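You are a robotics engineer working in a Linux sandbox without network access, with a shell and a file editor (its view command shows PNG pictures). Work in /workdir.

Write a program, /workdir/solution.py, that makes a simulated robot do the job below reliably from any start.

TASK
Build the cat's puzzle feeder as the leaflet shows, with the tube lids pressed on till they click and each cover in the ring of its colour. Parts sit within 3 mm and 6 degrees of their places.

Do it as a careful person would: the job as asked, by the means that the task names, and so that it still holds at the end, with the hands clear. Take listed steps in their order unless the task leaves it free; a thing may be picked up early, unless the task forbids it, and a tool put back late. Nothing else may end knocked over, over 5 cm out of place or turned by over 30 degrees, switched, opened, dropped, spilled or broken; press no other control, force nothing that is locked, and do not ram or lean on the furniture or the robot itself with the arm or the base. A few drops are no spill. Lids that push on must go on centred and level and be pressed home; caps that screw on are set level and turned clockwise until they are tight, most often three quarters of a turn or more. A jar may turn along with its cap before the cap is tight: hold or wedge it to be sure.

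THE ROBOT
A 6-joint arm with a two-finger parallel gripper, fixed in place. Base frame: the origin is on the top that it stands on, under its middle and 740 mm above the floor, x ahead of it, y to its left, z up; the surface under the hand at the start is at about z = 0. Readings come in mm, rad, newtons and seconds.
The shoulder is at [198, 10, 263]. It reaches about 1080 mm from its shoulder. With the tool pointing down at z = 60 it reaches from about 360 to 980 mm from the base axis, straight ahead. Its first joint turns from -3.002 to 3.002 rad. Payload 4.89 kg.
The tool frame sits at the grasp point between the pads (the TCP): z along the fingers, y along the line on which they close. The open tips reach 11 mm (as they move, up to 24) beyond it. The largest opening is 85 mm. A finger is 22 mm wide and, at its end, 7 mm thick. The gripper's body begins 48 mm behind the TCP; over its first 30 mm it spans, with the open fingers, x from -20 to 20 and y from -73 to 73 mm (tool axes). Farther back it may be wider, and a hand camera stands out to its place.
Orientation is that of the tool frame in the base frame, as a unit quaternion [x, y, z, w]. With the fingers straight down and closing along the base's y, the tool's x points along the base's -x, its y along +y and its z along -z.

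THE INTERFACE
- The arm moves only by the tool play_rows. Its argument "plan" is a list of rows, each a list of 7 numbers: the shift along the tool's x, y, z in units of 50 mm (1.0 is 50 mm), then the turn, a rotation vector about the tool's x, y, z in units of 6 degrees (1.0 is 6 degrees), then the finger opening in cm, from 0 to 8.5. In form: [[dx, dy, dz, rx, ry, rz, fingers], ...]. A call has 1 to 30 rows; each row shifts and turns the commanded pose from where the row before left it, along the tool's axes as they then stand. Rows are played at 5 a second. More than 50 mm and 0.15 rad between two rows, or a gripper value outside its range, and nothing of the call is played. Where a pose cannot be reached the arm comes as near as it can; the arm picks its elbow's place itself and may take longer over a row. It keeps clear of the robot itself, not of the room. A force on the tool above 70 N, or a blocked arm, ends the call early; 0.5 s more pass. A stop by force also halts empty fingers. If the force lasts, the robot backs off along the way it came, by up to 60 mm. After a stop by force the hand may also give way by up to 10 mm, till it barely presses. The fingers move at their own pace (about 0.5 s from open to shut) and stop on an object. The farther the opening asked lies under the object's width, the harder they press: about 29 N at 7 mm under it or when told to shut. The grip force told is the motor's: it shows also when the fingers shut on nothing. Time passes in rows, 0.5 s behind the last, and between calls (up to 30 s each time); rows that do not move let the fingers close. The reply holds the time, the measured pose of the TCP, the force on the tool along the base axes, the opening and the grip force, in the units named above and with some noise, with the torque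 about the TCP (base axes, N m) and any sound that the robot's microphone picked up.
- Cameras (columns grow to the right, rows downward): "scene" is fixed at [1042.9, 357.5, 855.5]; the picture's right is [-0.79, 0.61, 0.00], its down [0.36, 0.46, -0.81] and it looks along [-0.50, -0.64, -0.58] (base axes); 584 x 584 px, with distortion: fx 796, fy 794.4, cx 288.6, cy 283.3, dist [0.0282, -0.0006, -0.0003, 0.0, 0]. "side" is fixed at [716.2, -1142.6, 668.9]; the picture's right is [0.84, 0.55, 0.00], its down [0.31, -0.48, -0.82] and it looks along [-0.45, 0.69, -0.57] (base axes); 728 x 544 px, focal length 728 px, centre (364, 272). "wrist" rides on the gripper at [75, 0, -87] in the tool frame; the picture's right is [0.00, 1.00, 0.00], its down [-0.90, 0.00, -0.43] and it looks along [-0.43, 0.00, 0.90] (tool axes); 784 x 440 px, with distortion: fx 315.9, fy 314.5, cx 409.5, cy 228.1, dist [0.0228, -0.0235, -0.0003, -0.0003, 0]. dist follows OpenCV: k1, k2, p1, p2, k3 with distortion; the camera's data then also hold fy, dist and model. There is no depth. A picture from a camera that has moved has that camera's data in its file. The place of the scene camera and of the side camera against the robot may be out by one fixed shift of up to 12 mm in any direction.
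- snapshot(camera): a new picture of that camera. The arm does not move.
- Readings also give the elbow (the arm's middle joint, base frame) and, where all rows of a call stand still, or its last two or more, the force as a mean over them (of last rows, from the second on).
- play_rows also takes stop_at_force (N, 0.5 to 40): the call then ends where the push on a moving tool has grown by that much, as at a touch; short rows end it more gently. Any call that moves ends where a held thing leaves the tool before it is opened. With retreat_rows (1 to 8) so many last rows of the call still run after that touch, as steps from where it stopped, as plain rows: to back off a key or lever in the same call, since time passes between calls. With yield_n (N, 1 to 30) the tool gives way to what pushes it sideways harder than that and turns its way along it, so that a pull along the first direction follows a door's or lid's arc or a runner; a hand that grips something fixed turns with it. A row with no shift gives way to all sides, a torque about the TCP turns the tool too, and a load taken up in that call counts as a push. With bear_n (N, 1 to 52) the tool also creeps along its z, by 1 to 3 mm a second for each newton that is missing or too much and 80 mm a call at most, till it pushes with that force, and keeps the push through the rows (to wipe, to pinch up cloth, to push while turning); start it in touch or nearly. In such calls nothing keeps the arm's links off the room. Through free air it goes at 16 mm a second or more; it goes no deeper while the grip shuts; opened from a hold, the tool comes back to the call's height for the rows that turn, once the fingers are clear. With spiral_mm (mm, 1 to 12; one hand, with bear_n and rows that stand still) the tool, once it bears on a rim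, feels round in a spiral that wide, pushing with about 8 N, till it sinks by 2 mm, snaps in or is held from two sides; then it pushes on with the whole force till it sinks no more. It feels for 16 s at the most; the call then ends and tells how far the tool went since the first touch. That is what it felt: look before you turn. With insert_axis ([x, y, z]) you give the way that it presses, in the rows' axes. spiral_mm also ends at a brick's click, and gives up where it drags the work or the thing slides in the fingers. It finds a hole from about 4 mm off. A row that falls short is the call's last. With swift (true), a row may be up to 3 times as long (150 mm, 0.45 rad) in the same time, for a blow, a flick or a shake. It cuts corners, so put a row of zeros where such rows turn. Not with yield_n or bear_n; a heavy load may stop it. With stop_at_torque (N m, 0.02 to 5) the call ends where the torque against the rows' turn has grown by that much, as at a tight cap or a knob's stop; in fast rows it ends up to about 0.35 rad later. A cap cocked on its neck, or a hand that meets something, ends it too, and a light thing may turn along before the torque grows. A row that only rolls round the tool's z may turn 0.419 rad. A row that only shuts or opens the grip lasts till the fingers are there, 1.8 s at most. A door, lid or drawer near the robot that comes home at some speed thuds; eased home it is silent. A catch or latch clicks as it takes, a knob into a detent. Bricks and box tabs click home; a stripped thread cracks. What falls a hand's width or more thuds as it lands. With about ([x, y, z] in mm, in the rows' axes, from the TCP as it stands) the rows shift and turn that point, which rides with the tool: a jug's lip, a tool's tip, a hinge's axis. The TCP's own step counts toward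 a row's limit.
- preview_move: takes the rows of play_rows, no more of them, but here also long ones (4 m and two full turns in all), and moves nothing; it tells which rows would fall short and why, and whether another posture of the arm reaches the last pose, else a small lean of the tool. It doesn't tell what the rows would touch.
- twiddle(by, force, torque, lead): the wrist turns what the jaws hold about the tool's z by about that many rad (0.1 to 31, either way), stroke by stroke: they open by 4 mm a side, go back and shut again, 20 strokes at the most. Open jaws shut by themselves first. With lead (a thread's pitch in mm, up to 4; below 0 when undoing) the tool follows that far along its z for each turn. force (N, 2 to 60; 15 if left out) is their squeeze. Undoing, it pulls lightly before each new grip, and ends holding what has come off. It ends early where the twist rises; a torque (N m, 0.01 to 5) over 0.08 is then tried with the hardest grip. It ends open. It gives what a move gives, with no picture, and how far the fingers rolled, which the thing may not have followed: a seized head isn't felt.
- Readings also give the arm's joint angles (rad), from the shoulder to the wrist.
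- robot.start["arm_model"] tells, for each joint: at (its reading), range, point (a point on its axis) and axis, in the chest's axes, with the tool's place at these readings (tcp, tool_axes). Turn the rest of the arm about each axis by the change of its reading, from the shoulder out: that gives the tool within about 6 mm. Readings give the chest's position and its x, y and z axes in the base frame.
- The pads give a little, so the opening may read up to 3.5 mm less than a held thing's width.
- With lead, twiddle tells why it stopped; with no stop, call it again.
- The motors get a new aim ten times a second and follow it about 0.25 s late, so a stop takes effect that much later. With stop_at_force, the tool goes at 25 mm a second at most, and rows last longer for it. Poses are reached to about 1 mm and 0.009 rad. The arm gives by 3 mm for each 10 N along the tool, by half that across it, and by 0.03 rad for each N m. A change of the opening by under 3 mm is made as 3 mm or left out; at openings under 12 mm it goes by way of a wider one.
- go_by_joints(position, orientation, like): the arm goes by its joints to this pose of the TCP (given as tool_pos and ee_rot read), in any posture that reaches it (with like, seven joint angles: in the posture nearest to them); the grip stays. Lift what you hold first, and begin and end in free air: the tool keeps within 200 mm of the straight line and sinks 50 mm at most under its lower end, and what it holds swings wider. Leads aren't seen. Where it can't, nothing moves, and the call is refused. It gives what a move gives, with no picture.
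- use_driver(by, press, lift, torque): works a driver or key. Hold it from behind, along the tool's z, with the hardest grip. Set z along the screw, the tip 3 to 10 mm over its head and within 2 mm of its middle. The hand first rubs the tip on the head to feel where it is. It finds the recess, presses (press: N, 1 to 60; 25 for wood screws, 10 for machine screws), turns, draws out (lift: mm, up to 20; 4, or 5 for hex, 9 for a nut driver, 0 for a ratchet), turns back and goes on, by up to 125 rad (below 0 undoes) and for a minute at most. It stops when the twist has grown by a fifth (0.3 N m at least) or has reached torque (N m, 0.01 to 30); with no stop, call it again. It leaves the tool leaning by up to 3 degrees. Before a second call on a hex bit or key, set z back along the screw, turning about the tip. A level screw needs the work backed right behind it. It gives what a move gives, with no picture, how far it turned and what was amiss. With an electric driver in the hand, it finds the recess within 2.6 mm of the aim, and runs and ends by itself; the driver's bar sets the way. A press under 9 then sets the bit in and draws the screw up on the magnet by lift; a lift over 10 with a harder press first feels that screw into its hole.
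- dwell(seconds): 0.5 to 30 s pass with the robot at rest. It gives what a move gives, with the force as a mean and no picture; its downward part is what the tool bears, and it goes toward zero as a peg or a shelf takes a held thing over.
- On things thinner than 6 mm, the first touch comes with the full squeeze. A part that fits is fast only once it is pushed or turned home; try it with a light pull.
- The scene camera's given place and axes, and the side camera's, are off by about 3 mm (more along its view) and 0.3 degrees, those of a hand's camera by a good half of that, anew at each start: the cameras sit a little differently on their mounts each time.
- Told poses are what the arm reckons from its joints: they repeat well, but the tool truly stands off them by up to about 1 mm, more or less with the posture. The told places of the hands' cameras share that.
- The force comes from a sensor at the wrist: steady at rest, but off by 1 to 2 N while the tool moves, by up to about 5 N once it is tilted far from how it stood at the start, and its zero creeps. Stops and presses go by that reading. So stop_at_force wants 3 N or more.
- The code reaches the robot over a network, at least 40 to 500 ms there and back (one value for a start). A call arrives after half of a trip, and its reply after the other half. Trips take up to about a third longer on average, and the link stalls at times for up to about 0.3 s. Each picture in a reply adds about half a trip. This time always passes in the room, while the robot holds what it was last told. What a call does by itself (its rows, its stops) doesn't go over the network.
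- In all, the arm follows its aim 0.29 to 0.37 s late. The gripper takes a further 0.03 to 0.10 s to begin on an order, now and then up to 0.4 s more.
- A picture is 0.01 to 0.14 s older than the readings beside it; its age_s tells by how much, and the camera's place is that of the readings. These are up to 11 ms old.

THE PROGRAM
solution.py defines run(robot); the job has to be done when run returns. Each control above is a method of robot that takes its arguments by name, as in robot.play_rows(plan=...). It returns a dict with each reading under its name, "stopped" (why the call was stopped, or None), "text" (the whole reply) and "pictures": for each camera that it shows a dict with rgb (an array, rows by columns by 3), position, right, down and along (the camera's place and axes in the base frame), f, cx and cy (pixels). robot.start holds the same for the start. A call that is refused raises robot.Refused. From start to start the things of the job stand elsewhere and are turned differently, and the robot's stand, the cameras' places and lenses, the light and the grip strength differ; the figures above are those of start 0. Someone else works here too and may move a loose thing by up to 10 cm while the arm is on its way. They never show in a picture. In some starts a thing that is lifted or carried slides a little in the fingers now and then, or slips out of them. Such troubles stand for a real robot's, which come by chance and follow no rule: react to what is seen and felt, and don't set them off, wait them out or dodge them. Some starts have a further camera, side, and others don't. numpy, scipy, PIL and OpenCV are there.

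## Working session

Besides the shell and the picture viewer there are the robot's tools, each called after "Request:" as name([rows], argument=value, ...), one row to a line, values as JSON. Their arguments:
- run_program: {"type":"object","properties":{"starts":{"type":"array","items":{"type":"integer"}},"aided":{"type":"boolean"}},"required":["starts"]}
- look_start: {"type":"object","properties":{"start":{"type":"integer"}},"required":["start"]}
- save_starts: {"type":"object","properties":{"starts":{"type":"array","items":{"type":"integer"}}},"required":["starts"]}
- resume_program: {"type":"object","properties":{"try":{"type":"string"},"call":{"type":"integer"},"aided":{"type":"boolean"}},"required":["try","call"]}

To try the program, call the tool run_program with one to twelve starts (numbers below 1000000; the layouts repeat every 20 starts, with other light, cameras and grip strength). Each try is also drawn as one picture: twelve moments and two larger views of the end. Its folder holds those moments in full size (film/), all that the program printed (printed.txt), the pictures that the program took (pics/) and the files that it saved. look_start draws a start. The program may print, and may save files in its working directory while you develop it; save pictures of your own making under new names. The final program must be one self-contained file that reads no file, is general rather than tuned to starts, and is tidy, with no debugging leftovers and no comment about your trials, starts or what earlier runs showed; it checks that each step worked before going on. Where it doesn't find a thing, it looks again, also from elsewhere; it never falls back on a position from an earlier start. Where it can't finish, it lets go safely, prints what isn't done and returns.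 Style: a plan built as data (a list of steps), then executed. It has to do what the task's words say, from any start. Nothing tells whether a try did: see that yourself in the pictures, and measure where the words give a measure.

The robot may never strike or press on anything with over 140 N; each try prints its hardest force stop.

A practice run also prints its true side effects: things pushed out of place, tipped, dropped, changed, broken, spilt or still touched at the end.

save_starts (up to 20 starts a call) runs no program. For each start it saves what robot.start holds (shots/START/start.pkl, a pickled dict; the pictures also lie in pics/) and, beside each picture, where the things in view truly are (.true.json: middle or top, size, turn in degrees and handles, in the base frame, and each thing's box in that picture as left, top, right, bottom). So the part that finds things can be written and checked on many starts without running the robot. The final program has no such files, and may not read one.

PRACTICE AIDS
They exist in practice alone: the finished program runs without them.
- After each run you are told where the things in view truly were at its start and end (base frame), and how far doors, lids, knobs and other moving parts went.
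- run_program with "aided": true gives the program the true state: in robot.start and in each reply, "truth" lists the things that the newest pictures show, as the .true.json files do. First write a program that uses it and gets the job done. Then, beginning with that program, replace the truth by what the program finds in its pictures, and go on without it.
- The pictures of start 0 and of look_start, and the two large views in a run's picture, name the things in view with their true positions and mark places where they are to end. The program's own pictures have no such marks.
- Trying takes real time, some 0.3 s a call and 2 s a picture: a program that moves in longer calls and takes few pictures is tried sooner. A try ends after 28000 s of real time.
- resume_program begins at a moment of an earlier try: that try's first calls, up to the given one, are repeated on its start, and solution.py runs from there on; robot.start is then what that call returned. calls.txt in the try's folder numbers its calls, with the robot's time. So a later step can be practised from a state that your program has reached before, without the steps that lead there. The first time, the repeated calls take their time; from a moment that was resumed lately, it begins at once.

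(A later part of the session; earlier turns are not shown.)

```bash
cd /workdir; cat src/75_grip.py
```

```text
# ---------------------------------------------------------------- choosing grips

SPARE_OPENING = 12.0        # how much wider than a part the fingers come down
HOVER = 60.0                # how far back the hand waits before it takes a part


@cache
def holds(shape):
    """All ways to hold a shape: its poses in the tool frame, the widths, and what each costs."""
    rows = []
    for choice, (width, yaws, height, depths) in enumerate(shape.pinches):
        for lean in np.arange(-180, 180, 7.5):
            for rank, depth in enumerate(depths):
                for offset in (0, -7.5, 7.5) if lean else (0,):
                    tool = turn(Y, 180 + lean) @ shift(offset, 0, depth - finger_reach(width))
                    cost = 2 * (lean != 0) + 3 * (abs(lean) > shape.slant) + abs(lean) / 30
                    cost += 1.2 * rank + abs(offset) / 10 + 3 * choice
                    rows += [(inverse(shift(z=height) @ turn(Z, yaw) @ tool), width, cost) for yaw in yaws]
    return [np.array(column) for column in zip(*rows)]


def turns_of(shape):
    """The turns about its own axis that leave a part as good as before."""
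    return np.array([turn(Z, angle) for angle in np.arange(0, 360, shape.period or 15)])


def least_room(space, tools, moves):
    """The least clearance of each tool pose over some moves, given as functions of the poses."""
    room = np.full(len(tools), np.inf)
    for move in moves:
        open_ = room > 0
        if open_.any():
            room[open_] = np.minimum(room[open_], space.room_at(move(tools[open_])))
    return room


def upward(*heights):
    return [lambda tools, height=height: shift(z=height) @ tools for height in heights]


def backward(*lengths):
    return [lambda tools, length=length: tools @ shift(z=-length) for length in lengths]


def roll_cost(arm, tools):
    """A small cost for turning the wrist far."""
    q = arm.kinematics.joints(np.concatenate([arm.aim[None], tools]))
    return np.nan_to_num(np.abs(q[1:, 5] - q[0, 5]) / 4, nan=1.0)


def seating(bench, load, seat, carrier=None):
    """The pose, among those as good as the seat, in which the hand sets a part in best; or None."""
    if 180 - tilt(load.hold) > load.thing.shape.slant or tilt(load.thing.pose) > 6:
        return None
    seats = seat @ turns_of(load.thing.shape)
    tools = seats @ inverse(load.hold)
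    space = bench.space(load.width + SPARE_OPENING, without=[load.thing])
    room = least_room(space, tools, upward(0, 20, 50, 90))
    cost = roll_cost(bench.arm, tools) - np.minimum(room, 8) / 2
    if carrier:
        cost += 12 * np.abs(tools[:, :3, 1] @ seat[:3, 0])
    cost[room < 2] = np.inf
    return seats[np.argmin(cost)] if np.isfinite(cost).any() else None


def staging(bench, load, near):
    """A pose on the bare table in which the hand can leave a part; or None.

    The part is to stand or fall upright there. Failing that, one that lay out of easy reach is laid nearer.
    """
    shape, shoulder = load.thing.shape, bench.arm.kinematics.origin[:2]
    cells = grid(((200, 581), (-860, -99)), 20)
    others = bench.solids(load.thing) + STAND
    clearance = np.min([solid.distance(cells + z * Z) for z in (5, 80) for solid in others], 0)
    awkward = np.abs(np.linalg.norm(cells[:, :2] - shoulder, axis=1) - 610)
    cost = np.linalg.norm(cells - near, axis=1) / 8 - np.minimum(clearance, 110)
    space = bench.space(load.width + SPARE_OPENING, without=[load.thing])
    ways = [([turn(load.hold[1, :3], side * topple) for side in {1, -1 if topple else 1}], 220)
            for topple in shape.topples]
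    if abs(np.linalg.norm(load.thing.middle[:2] - shoulder) - 610) > 170:
        ways.append(([pose(rotation=load.thing.pose[:3, :3]) @ shift(*-shape.middle)], 130))
    for attitudes, limit in ways:
        stances = np.array([turn(Z, yaw) @ attitude for yaw in ALL_ROUND for attitude in attitudes])
        stances[:, 2, 3] -= transform(stances, shape.hull)[..., 2].min(1)
        order = np.argsort(cost)
        for cell in cells[order[(clearance[order] > 55) & (awkward[order] < limit)][:200:20]]:
            places = shift(*cell) @ stances
            tools = places @ inverse(load.hold)
            room = least_room(space, tools, upward(0, 40) + backward(25, HOVER))
            if room.max() > 1.5:
                return places[np.argmax(np.minimum(room, 10) - 100 * (room <= 1.5) - roll_cost(bench.arm, tools))]
    return None


def best_grip(bench, thing, seat):
    """The best hold on a thing from which it can be seated, or else stood upright; or None."""
    poses, widths, costs = holds(thing.shape)
    tools = thing.pose @ inverse(poses)
    lean = np.degrees(np.arccos(np.clip(-tools[:, 2, 2], -1, 1)))
    costs = costs + lean / 20 + 6 * np.abs(tools[:, 2, 1]) + roll_cost(bench.arm, tools)
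    order = np.argsort(costs)
    order = order[(lean[order] < 85) & ~np.isnan(bench.arm.kinematics.joints(tools[order])[:, 0])]
    hopeless = set()
    for first in range(0, len(order), 100):
        batch = order[first:first + 100]
        room, ease = np.zeros((2, len(batch)))
        for width in set(widths[batch]):
            same = widths[batch] == width
            wide, shut = bench.space(width + SPARE_OPENING), bench.space(width, without=[thing])
            room[same] = least_room(wide, tools[batch[same]], backward(0, 12, 25, 40, HOVER))
            same &= room > 1.5
            if same.any():
                room[same] = np.minimum(least_room(shut, tools[batch[same]], upward(0, 12, 25)),
                                        bench.space(width + 5).room_at(tools[batch[same]]))
                ease[same] = bench.space(width + SPARE_OPENING, without=[thing]).room_at(shift(z=8) @ tools[batch[same]])
        ranked = np.argsort(costs[batch] - 0.4 * np.minimum(ease, 9))
        for index in batch[ranked[room[ranked] > 1.5]]:
            load, kind = Load(thing, poses[index], widths[index]), tuple(poses[index][:3, 2:].round(2).ravel())
            if seating(bench, load, seat) is not None:
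                return load
            if kind not in hopeless and staging(bench, load, thing.middle) is not None:
                return load
            hopeless.add(kind)
    return None


def choose_grip(bench, thing, seat):
    """Like best_grip; where there is none, the hand may brush the edge of the cloth."""
    load = best_grip(bench, thing, seat)
    for slope in (0.7, 0.45):
        if load is None and bench.trim_cloth(thing, slope):
            load = best_grip(bench, thing, seat)
    return load
```

```bash
cd /workdir; cat src/60_arm.py src/70_bench.py
```

```text
# ---------------------------------------------------------------- moving the arm

class Trouble(Exception):
    """A step did not go as meant. near is a point round which to look, lost a thing that is gone."""

    def __init__(self, text, near=None, lost=None):
        super().__init__(text)
        self.near, self.lost = near, lost


@dataclass
class Load:
    """A part in the fingers: its pose in the tool frame and the width at which it is held."""
    thing: Thing
    hold: np.ndarray
    width: float
    taken: np.ndarray = None    # the hold in which it was picked up; its thing keeps the pose that it had then
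    doubtful: bool = False      # it has slid far or would not go in, and wants a new grip

    @property
    def balls(self):
        balls = self.thing.shape.balls
        return np.c_[transform(self.hold, balls[:, :3]), balls[:, 3]]


class Arm:
    """Moves the tool to poses in the base frame."""

    def __init__(self, robot):
        self.robot, self.reading = robot, robot.start
        self.kinematics = Kinematics(robot.start)
        self.aim = self.tool
        self.opening = min(self.width, 85.0)
        self.load = None
        self.clicked = False
        facing = inverse(self.tool) @ camera_pose(robot.start["pictures"]["wrist"])
        self.mount = Mount(pose(CAMERA_PLACE, facing[:3, :3]))
        self.camera_gaps = []

    @property
    def tool(self):
        return pose(self.reading["tool_pos"], Rotation.from_quat(self.reading["ee_rot"]).as_matrix())

    @property
    def width(self):
        return self.reading["grip_width"]

    def rows(self, poses):
        steps = [difference(a, b) for a, b in zip([self.aim, *poses], poses)]
        return [[*map(float, step[:3] / 50), *map(float, np.degrees(step[3:]) / 6), self.opening / 10]
                for step in steps]

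    def play(self, poses, **options):
        """Plays one row for each pose. Returns whether a touch that was asked for ended it."""
        while poses:
            batch, poses = poses[:30], poses[30:]
            try:
                self.reading = self.robot.play_rows(plan=self.rows(batch), **options)
            except self.robot.Refused as refusal:
                raise Trouble(f"a move was refused: {refusal}") from refusal
            self.clicked |= "snap" in str(self.reading.get("heard"))
            stopped = self.reading["stopped"] or ""
            if "out of reach" in self.reading["text"] and distance(self.tool, batch[-1]) > 3:
                self.kinematics.refused += list(self.kinematics.joints(np.array([self.tool, batch[-1]]), -0.04))
                stopped = stopped or "a pose is out of reach"
            touched = "as much as was asked" in stopped
            if touched:
                way = unit(batch[-1][:3, 3] - [self.aim, *batch][-2][:3, 3])
                self.aim = shift(*way * (way @ (self.tool - batch[-1])[:3, 3])) @ batch[-1]
            else:
                self.aim = self.tool if stopped else batch[-1]
            if self.load and self.width < self.load.width - 5:
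                thing, self.load = self.load.thing, None
                raise Trouble(f"the {thing.shape.name} slipped out", self.tool[:3, 3], thing)
            if touched:
                return True
            if "left the tool" in stopped:
                poses = batch[np.argmin([distance(tool, self.aim) for tool in batch]):] + poses
            elif stopped:
                raise Trouble(stopped, self.tool[:3, 3])
        return False

    def line(self, goal, step=25.0, **options):
        change = difference(self.aim, goal)
        count = int(max(np.linalg.norm(change[:3]) / step, np.linalg.norm(change[3:]) / 0.12)) + 1
        return self.play([between(self.aim, goal, (i + 1) / count) for i in range(count)], **options)

    def rise(self, height, step=15.0):
        self.line(shift(z=height) @ self.aim, step)

    def miss(self, tool):
        """The level shift by which the foot of the load, or else the TCP, stands beside its place."""
        foot = self.load.hold if self.load else pose()
        return shift(*((tool - self.tool) @ foot)[:2, 3])

    def sink(self, line, depth, **options):
        """Goes slowly down the vertical through a pose, taking up what the arm stands beside it."""
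        start = self.miss(line) @ self.aim
        depths = np.linspace(0, depth, max(int(depth / 1.5), 1) + 1)[1:]
        return self.play([shift(z=-down) @ start for down in depths], **options)

    def follow(self, corners, **options):
        """Goes slowly from corner to corner, taking up what the arm stands beside the first."""
        self.line(corners[0], 6)
        miss, poses = self.miss(corners[0]), []
        for a, b in zip(corners, corners[1:]):
            change = difference(a, b)
            count = int(max(np.linalg.norm(change[:3]) / 1.3, np.linalg.norm(change[3:]) / 0.04, 1))
            poses += [miss @ between(a, b, (i + 1) / count) for i in range(count)]
        return self.play(poses, **options)

    def travel(self, corners, goal):
        """Goes to a pose by way of the given joint angles."""
        poses = []
        for a, b in zip(corners, corners[1:]):
            fine = self.kinematics.chain(np.linspace(a, b, 400 if np.abs(b - a).max() > 1e-4 else 0))[0]
            for index, tool in enumerate(fine):
                last = poses[-1] if poses else self.aim
                turned = np.arccos(np.clip((np.sum(last[:3, :3] * tool[:3, :3]) - 1) / 2, -1, 1))
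                if distance(last, tool) > (26 if self.load else 36) or turned > 0.125 or index == len(fine) - 1:
                    poses.append(tool)
        self.play(poses + [goal])
        if distance(self.tool, goal) > 2.5:
            self.aim = self.tool
            self.line(goal)

    def fingers(self, opening):
        opening = float(np.clip(opening, 0, 85))
        if abs(opening - self.opening) > 0.5:
            self.opening = opening
            self.play([self.aim])

    def picture(self):
        """A picture, with its camera's place freed of the fixed shift against the arm's readings."""
        picture = self.robot.snapshot(camera="wrist")["pictures"]["wrist"]
        self.camera_gaps.append((self.tool @ self.mount.told)[:3, 3] - picture["position"])
        return {**picture, "position": picture["position"] + np.median(self.camera_gaps, 0)}

    def look(self, picture=None):
        """A view in which the gripper and what it holds are masked."""
        hidden = [solid.moved(self.load.hold).hull() for solid in self.load.thing.shape.solids] if self.load else []
        return View(picture or self.picture(), self.mount, self.width, hidden)


# ---------------------------------------------------------------- knowing the table

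STOCK = {BASE: 1, BOARD: 2, LEAFLET: 1, **dict.fromkeys(COVERS.values(), 1), LID: 3, FORK: 4, TUBE: 3}

# x, y, z, yaw and lean of the hand for views that together cover the table
SURVEY = [(450, 40, 390, -90, -15), (290, 10, 390, -90, -15), (230, -230, 390, -45, -15),
          (600, -350, 390, -180, -15), (260, -520, 390, 0, 0), (500, -600, 390, -180, 0),
          (480, -740, 310, -120, -15), (200, -750, 340, -45, -15), (200, -800, 380, 0, 0)]

# where things may reach up to, as long as the table has not been seen
UNSEEN = [box((-80, 100), (-900, -230), (0, 275)), box((100, 700), (-1150, 220), (0, 150))]


class Bench:
    """What stands on the table, kept up to date from the camera."""

    def __init__(self, arm):
        self.arm, self.things, self.mistakes = arm, [], []
        self.cloth = Thing(Shape("cloth", [], np.zeros(0), recess=200), pose())
        self.random = np.random.default_rng(0)
        self.surveys = 0

    def all(self, shape):
        return [thing for thing in self.things if thing.shape is shape]

    @property
    def base(self):
        if not self.all(BASE):
            raise Trouble("the base is not in sight")
        return self.all(BASE)[0]

    def solids(self, *without):
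        """The solids of all things but these and the one in the hand."""
        held = [self.arm.load.thing] if self.arm.load else []
        return solids_of(self.things, *without, *held)

    def space(self, opening=None, without=(), load=None):
        """The room for the hand as it is now, or with another opening or load."""
        if opening is None:
            opening, load = self.arm.width, self.arm.load
        unseen = [] if self.all(LEAFLET) else UNSEEN[:1] if self.things else UNSEEN
        heights = [np.ptp(thing.shape.hull[:, 2]) for thing in self.things if thing.shape.pinches and not thing.placed]
        carry = max(heights + [40]) + BOARD_TOP + 12 if load and not self.missing() else CARRY
        return Space(self.arm.kinematics, self.solids(*without) + unseen, opening,
                     [load.balls] if load else [], carry)

    def go(self, goal):
        """Goes to a pose on a way that keeps clear of everything known; where there is none, it first backs out."""
        arm, space = self.arm, self.space()
        for _ in range(4):
            corners = space.way(arm.aim, goal)
            if corners is not None:
                return arm.travel(corners, goal)
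            outs = [shift(z=40) @ arm.aim, arm.aim @ shift(z=-40)]
            rooms = [space.room_along(between(arm.aim, out, 0.3), out) for out in outs]
            note("back out", np.array(rooms))
            if max(rooms) < -100 or arm.line(outs[int(rooms[1] > rooms[0] + 1)], 5, stop_at_force=8):
                break
        raise Trouble("no clear way", goal[:3, 3])

    def tour(self, choices):
        """A view from the first pose that can be reached out of each list of poses."""
        views = []
        for poses in choices:
            space = self.space()
            for tool in np.array(poses)[space.room_at(poses) > 12][:3]:
                if (corners := space.way(self.arm.aim, tool)) is not None:
                    self.arm.travel(corners, tool)
                    views.append(self.arm.look())
                    break
        return views

    def around(self, point, ranges):
        """Views of a point from all round, one from each of the ranges."""
        choices, first = [], heading(self.arm.aim) + 180
        yaws = sorted((first + np.arange(len(ranges)) * 360 / len(ranges) + 190) % 360 - 190)
        for yaw, far in zip(yaws, ranges):
            tools = [hand(yaw + swing, lean) for lean in (0, -15, 15, -30, 30, -45, -60) for swing in (0, 25, -25)]
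            cameras = [tool @ self.arm.mount.told for tool in tools]
            choices.append([shift(*(point - camera[:3, 3] - far * camera[:3, 2])) @ tool
                            for tool, camera in zip(tools, cameras)])
        return self.tour(choices)

    def survey(self):
        """Looks over the whole table, each time from other places, and finds what is not known."""
        spread = np.array([35, 35, 15, 20, 5]) * min(self.surveys, 1)
        places = [[np.array(place) + self.random.uniform(-1, 1, 5) * spread for _ in range(4)] + [place]
                  for place in SURVEY]
        views = self.tour([[pose(place[:3]) @ hand(*place[3:]) for place in near] for near in places])
        self.surveys += 1
        if len(views) < 2:
            raise Trouble("the table cannot be overlooked")
        if not self.things:
            self.arm.mount.balance = balance(views)
            self.cloth.shape.solids = find_cloth(views)
            self.things.append(self.cloth)
            for base in find(BASE, 1, views, self.things):
                self.calibrate(base, views)
        self.review(views, TABLE)

    def calibrate(self, base, views):
        """Fits the camera's seat on the hand to views of the base, which lies flat on the table."""
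        flat = shift(*base.pose[:2, 3]) @ turn(Z, heading(base.pose))
        base.pose = fit(BASE, flat, views, (8, 8, 0.2, 0.1, 0.1, 4), self.solids(base),
                        (6, 5, 4, 3, 3, 2, 2, 1.5, 1.5, 1.5), mount=self.arm.mount)

    def move(self, thing, place):
        """Notes a thing's new pose; what is built on the base goes with it."""
        if thing.shape is BASE:
            for part in self.things:
                if part.placed:
                    part.pose = place @ inverse(thing.pose) @ part.pose
        thing.pose = place

    def shown(self, thing, views):
        """The views that would show most of a thing from near enough."""
        others = self.solids(thing) + STAND
        return [view for view in nearest_views(views, thing.middle, 6)
                if support(thing.shape, thing.pose, view, others)[1] > (0.5 if thing.shape.pinches else 0.25)]

    def measure(self, thing, views):
        """Refines a thing's pose from views. Returns whether it is where it was thought to be.

        Height and tilt are taken as known for the large things, and where there is but one view.
        """
        others = self.solids(thing) + STAND
        if thing.shape.pinches and len(views) > 1:
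            found = locate_resting(thing.shape, thing.pose, views, others)
        else:
            found = locate(thing.shape, thing.pose, views, others, (4, 4, 0.02, 0.01, 0.01, 3))
        there = found.score > 0.75 * thing.shape.sure
        note("measure", thing, found, len(views))
        if there:
            self.move(thing, found.pose)
            thing.score = found.score
        return there

    def confirms(self, thing, view):
        """Whether one view alone does not speak against a thing's pose."""
        match, share = support(thing.shape, thing.pose, view, self.solids(thing) + STAND, blur=1.0)
        note("confirms", match, share)
        return share < (0.3 if thing.shape.pinches else 0.04) or match > (0.4 if thing.shape.pinches else 0.9) * thing.shape.sure

    def check_neighbours(self, centre, views):
        """Measures the loose parts near a thing anew, and looks for any that is gone."""
        for thing in list(self.things):
            if thing.shape.pinches and not thing.placed and 0 < distance(thing.pose, centre.pose) < 150:
                shown = self.shown(thing, views)
                if len(shown) > 1 and not self.measure(thing, shown):
                    raise Trouble(f"a {thing.shape.name} nearby has moved", thing.middle, thing)

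    def forget(self, thing):
        """Drops a thing; one that was never seen well will not be believed at that place again."""
        self.things.remove(thing)
        if not thing.checked and thing.score < 0.9 * thing.shape.sure:
            self.mistakes.append(thing)

    def review(self, views, region):
        """Drops the loose things that are gone from a region and finds the missing ones in it."""
        held = self.arm.load.thing if self.arm.load else None
        old_base = self.all(BASE)
        for thing in list(self.things):
            inside = all(low < at < high for at, (low, high) in zip(thing.middle, region))
            if inside and thing.shape in STOCK and thing is not held and not thing.placed:
                shown = self.shown(thing, views)
                if len(shown) > 1 and not self.measure(thing, shown):
                    self.things.remove(thing)
        for shape, count in STOCK.items():
            missing = count - len(self.all(shape))
            if missing:
                known = [thing for thing in self.things if thing is not held and not (shape is BASE and thing.placed)]
                known += [thing for thing in self.mistakes if thing.shape is shape]
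                found = find(shape, missing, views, known, region)
                found = [thing for thing in found if region is TABLE or thing.score > 0.85 * shape.sure]
                if shape is BASE and found and old_base:
                    self.move(old_base[0], found[0].pose)
                for thing in found:
                    self.add(thing)
                note("found", shape.name, *found)

    def trim_cloth(self, thing, slope):
        """Lets the cloth rise no steeper than a slope from a thing. Returns whether that lowers it."""
        cloth, lowered = self.cloth.shape, False
        for column in list(cloth.solids):
            height = slope * (column.distance(thing.middle * [1, 1, 0]) - 15)
            if height < 2 * column.half[2] - 1:
                cloth.solids = [other for other in cloth.solids if other is not column]
                cloth.solids += [cylinder(20, 0, height).moved(shift(*column.pose[:2, 3]))] if height > 5 else []
                lowered = True
        return lowered

    def add(self, thing):
        """Notes a find, unless it is a weak one on the cloth, and thus a fold."""
        if thing.shape.pinches:
            foot = thing.middle * [1, 1, 0]
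            if thing.score < thing.shape.sure and any(column.distance(foot) < 10 for column in self.cloth.solids):
                return
            self.trim_cloth(thing, 1.5)
        self.things.append(thing)

    def search(self, point):
        """Looks round a point for what has changed there. Returns the views."""
        point = np.array([*point[:2], 20.0])
        region = [(max(at - 190, low), min(at + 190, high)) for at, (low, high) in zip(point, TABLE)]
        views = self.around(point, (350, 330, 350, 330))
        if len(views) > 1:
            self.review(views, region)
        return views

    def missing(self):
        return [shape for shape, count in STOCK.items()
                if len(self.all(shape)) < count and (shape.pinches or shape is BASE)]

    def ring_colours(self, views):
        """The colour of the ring round each well."""
        rings = np.array([transform(self.base.pose @ shift(*well), circle(31.5, BASE_TOP)[:, 0]) for well in WELLS])
        shares = {colour: tint(colour, rings, views) for colour in COVERS}
        return max(permutations(COVERS), key=lambda order: sum(shares[colour][i] for i, colour in enumerate(order)))
```

```bash
cd /workdir; cat src/80_build.py
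```

```text
# ---------------------------------------------------------------- the steps

@dataclass(eq=False)
class Step:
    """One part to go into one seat."""
    name: str
    shape: Shape
    seat: np.ndarray            # in the frame of the base
    needs: tuple = ()           # the steps whose parts carry this one
    part: Thing = None          # the part that sits there, once the step is done
    tries: int = 0


def make_plan(ring_colours):
    """The steps in the leaflet's order."""
    forks = [Step(f"fork {i + 1}", FORK, shift(*slot, SLOT_FLOOR)) for i, slot in enumerate(SLOTS)]
    gaps = [np.mean(pair, 0) for pair in zip(SLOTS, SLOTS[1:])]
    tubes = [Step(f"tube {i + 1}", TUBE, shift(*gap, TUBE_FOOT), tuple(forks[i:i + 2]))
             for i, gap in enumerate(gaps)]
    lids = [Step(f"lid {i + 1}", LID, shift(*gap, LID_FOOT), (tubes[i],)) for i, gap in enumerate(gaps)]
    covers = [Step(shape.name, shape, shift(*WELLS[ring_colours.index(colour)], COVER_FOOT))
              for colour, shape in COVERS.items()]
    return forks + tubes + lids + covers


# offsets from the measured seat, tried in turn where a part lands beside it
HOPS = 1.3 * np.array([(0, 0), (1, 0), (-1, 0), (0, 1), (0, -1), (2, 0), (-2, 0)])

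# A lid is hooked over its tube's rim with one side low, drawn up against it and then levelled.
# Offset toward the low side, height over the rim and tilt:
HOOK = [(5, 9, 15), (5, 2.8, 15), (-1, 2.8, 15), (-1.3, 1.2, 13), (-1.3, 0, 9), (-1.3, -1.5, 3),
        (-1.3, -3, 0), (-1, -5, 0)]

STEP_TRIES, TROUBLE_LIMIT = 8, 30


class Builder:
    def __init__(self, robot):
        self.arm = Arm(robot)
        self.bench = Bench(self.arm)
        self.steps = []

    # ---- getting ready

    def prepare(self):
        """Finds everything, fits the camera on the base and reads its rings."""
        arm, bench = self.arm, self.bench
        arm.rise(max(370 - arm.aim[2, 3], 0), 30)
        for _ in range(2):
            bench.survey()
            if not bench.missing():
                break
        views = bench.around(bench.base.middle, (230, 330, 230, 330, 230, 330))
        if not bench.measure(bench.base, views):
            raise Trouble("the base has moved", bench.base.middle)
        bench.calibrate(bench.base, views)
        note("mount", difference(pose(), arm.mount.error)[:3], np.degrees(difference(pose(), arm.mount.error)[3:]), len(views))
        self.steps = make_plan(bench.ring_colours(views))

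    def seat_of(self, step):
        """Where a step's part belongs; a lid goes where its tube hangs."""
        if step.shape is LID:
            return step.needs[0].part.pose @ shift(z=LID_FOOT - TUBE_FOOT)
        return self.bench.base.pose @ step.seat

    # ---- taking a part

    def choose_part(self, step):
        """The nearest loose part for a step that can be gripped."""
        for again in (False, True):
            if again:
                self.bench.survey()
            seat = self.seat_of(step)
            loose = [thing for thing in self.bench.all(step.shape) if not thing.placed]
            for thing in sorted(loose, key=lambda thing: distance(thing.pose, seat) + 100 * thing.tries):
                if choose_grip(self.bench, thing, seat):
                    return thing
        step.tries += 2
        raise Trouble(f"no {step.shape.name} within reach")

    def approach(self, load):
        """Two views of a part, the second from where the hand waits to take it."""
        arm, bench = self.arm, self.bench
        tool = load.thing.pose @ inverse(load.hold)
        arm.fingers(load.width + SPARE_OPENING)
        sides = np.array([tool @ shift(z=-back) @ turn(Z, roll)
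                          for back in (140, 100, 190) for roll in (90, -90, 135, -135, 50, -50, 0)])
        sides = sides[np.argsort(np.arange(len(sides)) // 2 + roll_cost(arm, sides), kind="stable")]
        others, middle = bench.solids(load.thing) + STAND, load.thing.middle[None]
        open_sides = [side for side in sides
                      if not any(solid.hides(middle, (side @ arm.mount.told)[:3, 3])[0] for solid in others)]
        views = bench.tour([open_sides or sides])
        bench.go(tool @ shift(z=-HOVER))
        return views + [arm.look()]

    def examine(self, thing, seat):
        """Measures a part from close by and stops before it. Returns the grip to take."""
        bench = self.bench
        load = choose_grip(bench, thing, seat)
        for _ in range(3):
            if load is None:
                break
            views = self.approach(load)
            if not (bench.measure(thing, views) and bench.confirms(thing, views[-1])):
                raise Trouble(f"the {thing.shape.name} is not where it was seen", thing.middle, thing)
            thing.checked = True
            bench.check_neighbours(thing, views)
            load = choose_grip(bench, thing, seat)
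            if load and distance(thing.pose @ inverse(load.hold) @ shift(z=-HOVER), self.arm.aim) < 40:
                return load
        raise Trouble(f"no grip on the {thing.shape.name}", thing.middle)

    def pick(self, thing, seat):
        arm = self.arm
        thing.tries += 1
        load = self.examine(thing, seat)
        tool = thing.pose @ inverse(load.hold)
        note("grip", thing, "lean", 180 - tilt(tool), "rel", 180 - tilt(load.hold), "hold", load.hold[:3, 3])
        arm.fingers(load.width + SPARE_OPENING)
        self.bench.go(tool @ shift(z=-HOVER))
        if arm.line(tool, 4.5, stop_at_force=5) and distance(arm.tool, tool) > 2.5:
            arm.line(tool @ shift(z=-HOVER), 10)
            raise Trouble(f"the fingers met something before the {thing.shape.name}", thing.middle)
        arm.fingers(load.width - 9)
        note("closed", arm.width, difference(tool, arm.tool)[:3])
        if not -4.5 < arm.width - load.width < 2.5:
            self.release(load)
            raise Trouble(f"the fingers did not shut on the {thing.shape.name}", thing.middle, thing)
        load.hold = inverse(arm.tool) @ thing.pose
        load.hold[1, 3] = 0
        load.taken, arm.load, thing.tries = load.hold, load, 0
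        arm.rise(25, 6)

    def release(self, load):
        """Opens the fingers and draws them back along their length."""
        arm = self.arm
        if arm.load:
            load.thing.pose, arm.load = arm.tool @ load.hold, None
        arm.fingers(load.width + SPARE_OPENING)
        arm.line(arm.aim @ shift(z=-HOVER), 15)

    def look_in_hand(self):
        """Measures how the part lies in the fingers. Returns a view of all else."""
        arm, load = self.arm, self.arm.load
        shape, picture = load.thing.shape, arm.picture()
        view = View(picture, arm.mount, arm.width)
        found = locate_held(shape, view.tool @ load.hold, view, load.width)
        edge_on = shape is LID and tilt(load.thing.pose) > 120
        if found.score > 0.5 * shape.sure and not edge_on:
            load.hold = inverse(view.tool) @ found.pose
        pinch = shift(z=finger_reach(load.width) - 8)
        slid = difference(pinch, load.hold @ inverse(load.taken) @ pinch)
        load.doubtful |= np.linalg.norm(slid[:3]) > 5 or np.linalg.norm(slid[3:5]) > np.radians(9)
        note("in hand", found.score, "SLID" if load.doubtful else "", slid[:3], np.degrees(slid[3:]))
        return arm.look(picture)

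    def set_down(self):
        """Stands the held part on a free spot of the table, or else puts it back where it was."""
        arm, bench, load = self.arm, self.bench, self.arm.load
        for _ in range(3):
            place = staging(bench, load, arm.aim[:3, 3] * [1, 1, 0])
            if place is None:
                place = load.thing.pose @ inverse(load.taken) @ load.hold
                place[2, 3] += lowest(load.thing.shape, load.thing.pose) - lowest(load.thing.shape, place)
            note("stage at", place[:3, 3], tilt(place))
            bench.go(shift(z=40) @ place @ inverse(load.hold))
            self.look_in_hand()
            tool = place @ inverse(load.hold)
            if bench.space(arm.width, [load.thing]).room_at([tool])[0] > 0:
                break
        arm.line(shift(z=30) @ tool, 10)
        if not arm.line(shift(z=8) @ tool, 3, stop_at_force=4):
            arm.sink(tool, 18, stop_at_force=3.5)
        note("set down", arm.tool[2, 3] - tool[2, 3])
        self.release(load)
        load.thing.pose = shift(*load.thing.pose[:2, 3]) @ turn(Z, heading(load.thing.pose))
        if tilt(place) > 5 or place[2, 3] > 2:
            bench.forget(load.thing)
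            bench.search(load.thing.middle)

    # ---- seating a part

    def aim_at(self, step, spin):
        """Measures the held part and its seat. Returns the tool pose that brings them together."""
        arm, bench = self.arm, self.bench
        view = self.look_in_hand()
        carrier = step.needs[0].part if step.shape is LID else bench.base
        there = bench.measure(carrier, [view]) or bench.confirms(carrier, view)
        if arm.load.doubtful or not there:
            arm.rise(max(CARRY - (arm.aim @ arm.load.hold)[2, 3], 20))
            if there:
                raise Trouble(f"the {step.shape.name} has slid in the fingers")
            raise Trouble(f"the {carrier.shape.name} has moved", carrier.middle)
        return self.seat_of(step) @ spin @ inverse(arm.load.hold)

    def feel_in(self, step, tool, attempt):
        """Lowers the held part, a little aside after a miss. Returns whether it is in."""
        arm, entry = self.arm, step.shape.entry
        line = shift(*tool[:2, :2] @ HOPS[attempt]) @ tool
        arm.line(shift(z=entry + 4) @ line, 8)
        arm.sink(line, entry + 7, stop_at_force=4)
        note("lower", HOPS[attempt], arm.tool[:3, 3] - line[:3, 3], np.array(arm.reading["ft_force"]))
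        if 1.5 < arm.tool[2, 3] - tool[2, 3] < entry - 1:
            self.push(line, 8, -0.5)
        short = arm.tool[2, 3] - tool[2, 3]
        if short < 0.45 * entry:
            return True
        arm.rise(max(entry + 6 - short, 4))
        return False

    def hook_on(self, step, tool, attempt):
        """Hooks the held lid onto its tube and brings both to their place. Returns if it is on."""
        arm, base = self.arm, self.bench.base.pose
        aside = (inverse(base @ step.seat) @ self.seat_of(step))[:2, 3]
        lifted = shift(z=LID.entry) @ tool
        rim_ = pose((lifted @ arm.load.hold)[:3, 3]) @ turn(Z, heading(base))
        space = self.bench.space(arm.width, [arm.load.thing, step.needs[0].part])
        paths = []
        for yaw in ([0, 180] if aside[0] > 1 else [180, 0]) + [90, 270]:
            low_side = rim_ @ turn(Z, yaw)
            paths.append([low_side @ shift(x, 0, z) @ turn(Y, angle) @ inverse(low_side) @ lifted
                          for x, z, angle in HOOK])
        paths = [path for path in paths if space.room_at(path).min() > 0] or [[shift(z=4) @ lifted]]
        path = paths[attempt % len(paths)]
        home = shift(*-base[:2, :2] @ np.clip(aside, (-2.5, -0.5), (2.5, 0.5))) @ tool
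        arm.line(shift(z=6) @ path[0], 6)
        arm.follow(path + [shift(z=3) @ home, home], stop_at_force=3.5)
        note("hook", len(paths), aside, arm.tool[:3, 3] - home[:3, 3], np.array(arm.reading["ft_force"]), arm.clicked)
        if arm.clicked or arm.tool[2, 3] - tool[2, 3] < 2.7:
            return True
        arm.rise(14, 3)
        return False

    def insert(self, step):
        """Brings the held part over its seat and lowers it in."""
        arm, load = self.arm, self.arm.load
        seat = seating(self.bench, load, self.seat_of(step), step.shape is LID)
        spin = inverse(self.seat_of(step)) @ seat
        above, near = shift(z=max(CARRY - seat[2, 3], 50)), shift(z=step.shape.entry + 12)
        self.bench.go(above @ seat @ inverse(load.hold))
        tool = self.aim_at(step, spin)
        arm.line(above @ tool)
        arm.clicked = False
        put_in, attempts = (self.hook_on, 4) if step.shape is LID else (self.feel_in, len(HOPS))
        for attempt in range(attempts):
            if arm.line(near @ tool, 5, **({} if attempt else {"stop_at_force": 5})):
                break
            tool = self.aim_at(step, spin)
            if put_in(step, tool, attempt):
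                return
        arm.line(above @ tool, 12)
        load.doubtful = True
        raise Trouble(f"{step.name} does not go in", seat[:3, 3])

    def push(self, line, force, depth):
        """Presses down till a click, a force or a depth under the line's pose, and eases off.

        Returns whether it came to the click or the force.
        """
        arm, start, felt = self.arm, self.arm.aim, np.zeros(3)
        while not arm.clicked and felt[2] < force and np.linalg.norm(felt[:2]) < 5 + felt[2] / 20:
            if line[2, 3] - arm.tool[2, 3] > depth or distance(start, arm.aim) > 20 + force / 4:
                break
            arm.sink(line, 1.6)
            felt = np.array(arm.reading["ft_force"])
            note("push", arm.tool[:3, 3] - line[:3, 3], felt, arm.clicked)
        arm.line(pose((*line[:2, 3], arm.tool[2, 3]), line[:3, :3]))
        return arm.clicked or felt[2] >= force

    def press_lid(self, lid):
        """Presses a lid with the finger tips, unless it stands too high to be on straight. Returns if it is home."""
        arm = self.arm
        arm.fingers(22)
        spot = shift(*lid.pose[:2, 3], LID_FOOT + LID_HEIGHT + finger_reach(22))
        tops = np.array([spot @ hand(heading(self.bench.base.pose) + yaw) for yaw in (0, 180, 90, 270)])
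        top = tops[np.argmin(roll_cost(arm, tops) - 100 * (self.bench.space().room_at(shift(z=14) @ tops) > 2))]
        self.bench.go(shift(z=20) @ top)
        arm.sink(top, 24, stop_at_force=4)
        note("press", arm.tool[:3, 3] - top[:3, 3], arm.clicked)
        home = arm.tool[2, 3] - top[2, 3] < 3 and self.push(top, 54, 5)
        arm.rise(HOVER)
        return home

    # ---- checking

    def in_seat(self, step, part):
        """Whether a part, as measured, is where a step wants it."""
        seat, middle = self.bench.base.pose @ step.seat, shift(*step.shape.middle)
        turned = (heading(part.pose) - heading(seat) + 90) % 180 - 90 if step.shape.period else 0.0
        off = difference(seat @ middle, part.pose @ middle)[:3]
        if np.linalg.norm(off) < 30: note("in seat", step.name, off, tilt(part.pose), turned)
        return np.linalg.norm(off) < 2.8 and max(tilt(part.pose), abs(turned)) < 5.5

    def settle(self, step, part):
        """Takes a part as level and as deep in its seat as it goes."""
        part.pose = levelled(part.pose)
        part.pose[2, 3] = self.seat_of(step)[2, 3]

    def accept(self, step, part):
        self.settle(step, part)
        step.part, part.placed = part, True

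    def sits(self, step, part, views):
        """Whether views show a part in its seat; in doubt the camera looks at it from all round."""
        bench, meant = self.bench, part.pose
        if bench.measure(part, views) and self.in_seat(step, part):
            return True
        part.pose = meant
        views = bench.around(part.middle, (230, 230, 230))
        bench.measure(bench.base, views)
        if not bench.measure(part, views):
            step.part, part.placed = None, False
            raise Trouble(f"{step.name} is not in its seat", part.middle, part)
        return self.in_seat(step, part)

    def inspect(self, step, part):
        """Whether a part that has just been let go sits in its seat."""
        arm, bench = self.arm, self.bench
        bench.go(shift(z=15) @ arm.aim)
        views = [arm.look()]
        views += bench.tour([[shift(z=up) @ arm.aim @ turn(Z, roll) for up in (0, 50) for roll in (70, -70)]])
        bench.measure(bench.base, views)
        return self.sits(step, part, views)

    def audit(self, views):
        """Notes parts in open seats, and reopens the steps whose parts have left theirs."""
        bench = self.bench
        for step in self.steps:
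            if not step.part and step.shape in bench.missing() and all(need.part for need in step.needs):
                seat = self.seat_of(step)
                guesses = [seat] + [seat @ shift(z=4) @ turn(axis, 15) for axis in (X, Y, -X, -Y)]
                found = best_of(locate_resting(step.shape, guess, views, bench.solids() + STAND) for guess in guesses)
                note("audit", step.name, found)
                if found.score > step.shape.sure and not overlaps(found, bench.all(step.shape)):
                    bench.things.append(found)
                    if step.shape is not LID and self.in_seat(step, found):
                        self.accept(step, found)
        for step in self.steps:
            part = step.part
            if part and not self.carries(step) and len(shown := bench.shown(part, views)) > 1:
                if self.sits(step, part, shown) or step.shape is LID:
                    self.accept(step, part)
                else:
                    step.part, part.placed = None, False

    def carries(self, step):
        """Whether some part sits on this step's part, rightly or not."""
        held = self.arm.load.thing if self.arm.load else None
        return any(thing is not held and distance(thing.pose, self.seat_of(later)) < 20
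                   for later in self.steps if step in later.needs for thing in self.bench.all(later.shape))

    # ---- the whole job

    def fetch(self, step):
        """Gets a part into a hold from which it can be seated, by way of the table if need be."""
        arm = self.arm
        for _ in range(6):
            if not arm.load:
                self.pick(self.choose_part(step), self.seat_of(step))
            self.look_in_hand()
            load = arm.load
            if load.thing.shape is step.shape and not load.doubtful:
                if seating(self.bench, load, self.seat_of(step)) is not None:
                    return load
            self.set_down()
        raise Trouble(f"no hold from which {step.name} can be seated")

    def put(self, step):
        """Gets a part into a step's seat and returns it. One that lies there already is given one chance."""
        for part in self.bench.all(step.shape):
            if not (self.arm.load or part.placed or part.tries) and self.in_seat(step, part):
                part.tries += 1
                return part
        load = self.fetch(step)
        self.insert(step)
        self.release(load)
        return load.thing

    def do(self, step):
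        self.arm.clicked = False
        part = self.put(step)
        home = step.shape is not LID or self.arm.clicked or self.press_lid(part)
        clicked = step.shape is LID and self.arm.clicked
        self.settle(step, part)
        if not ((self.inspect(step, part) or clicked) and home):
            raise Trouble(f"{step.name} does not sit right", part.middle)
        self.accept(step, part)

    def look_into(self, point):
        """Gets the hand clear and brings what is known about a place up to date."""
        arm, bench = self.arm, self.bench
        if not arm.load:
            arm.fingers(max(arm.opening, arm.width + 8))
        if bench.space().room_along(arm.aim, shift(z=60) @ arm.aim) > -3:
            arm.rise(60)
        views = bench.search(point)
        if not bench.all(BASE):
            bench.survey()
        self.audit(views)
        if bench.missing():
            bench.survey()

    def next_step(self):
        for step in self.steps:
            if not step.part and step.tries < STEP_TRIES and all(need.part for need in step.needs):
                return step
        return None

    def build(self):
        """Works through the plan, taking up a step anew after trouble, and checks the result."""
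        bench, doubt, troubles = self.bench, None, 0
        while troubles < TROUBLE_LIMIT:
            try:
                if doubt is not None:
                    point, doubt = doubt, None
                    self.look_into(point)
                if not self.steps:
                    self.prepare()
                while step := self.next_step():
                    step.tries += 1
                    note("STEP", step.name, step.tries)
                    self.do(step)
                if self.arm.load:
                    self.set_down()
                views = bench.around(bench.base.middle + 50 * Z, (290, 290, 290))
                if not bench.measure(bench.base, views):
                    raise Trouble("the base has moved", bench.base.middle)
                self.audit(views)
                if not self.next_step():
                    return
            except Trouble as trouble:
                note("TROUBLE", trouble)
                print(trouble)
                doubt, troubles = trouble.near, troubles + 1
                if trouble.lost in bench.things:
                    bench.forget(trouble.lost)

    def stand_back(self):
        """Lets go of a part that is still held, just over the table, and lifts the hand clear."""
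        arm = self.arm
        try:
            if arm.load:
                arm.line(shift(z=-arm.aim[2, 3]) @ arm.aim, 4, stop_at_force=4)
                self.release(arm.load)
            self.bench.go(pose((470, -480, 340)) @ hand(-90))
        except Trouble as trouble:
            print(trouble)


def run(robot):
    builder = Builder(robot)
    builder.build()
    builder.stand_back()
    if not builder.steps:
        print("not done: anything, for the base was not found")
    for step in builder.steps:
        if not step.part:
            print("not done:", step.name)
```

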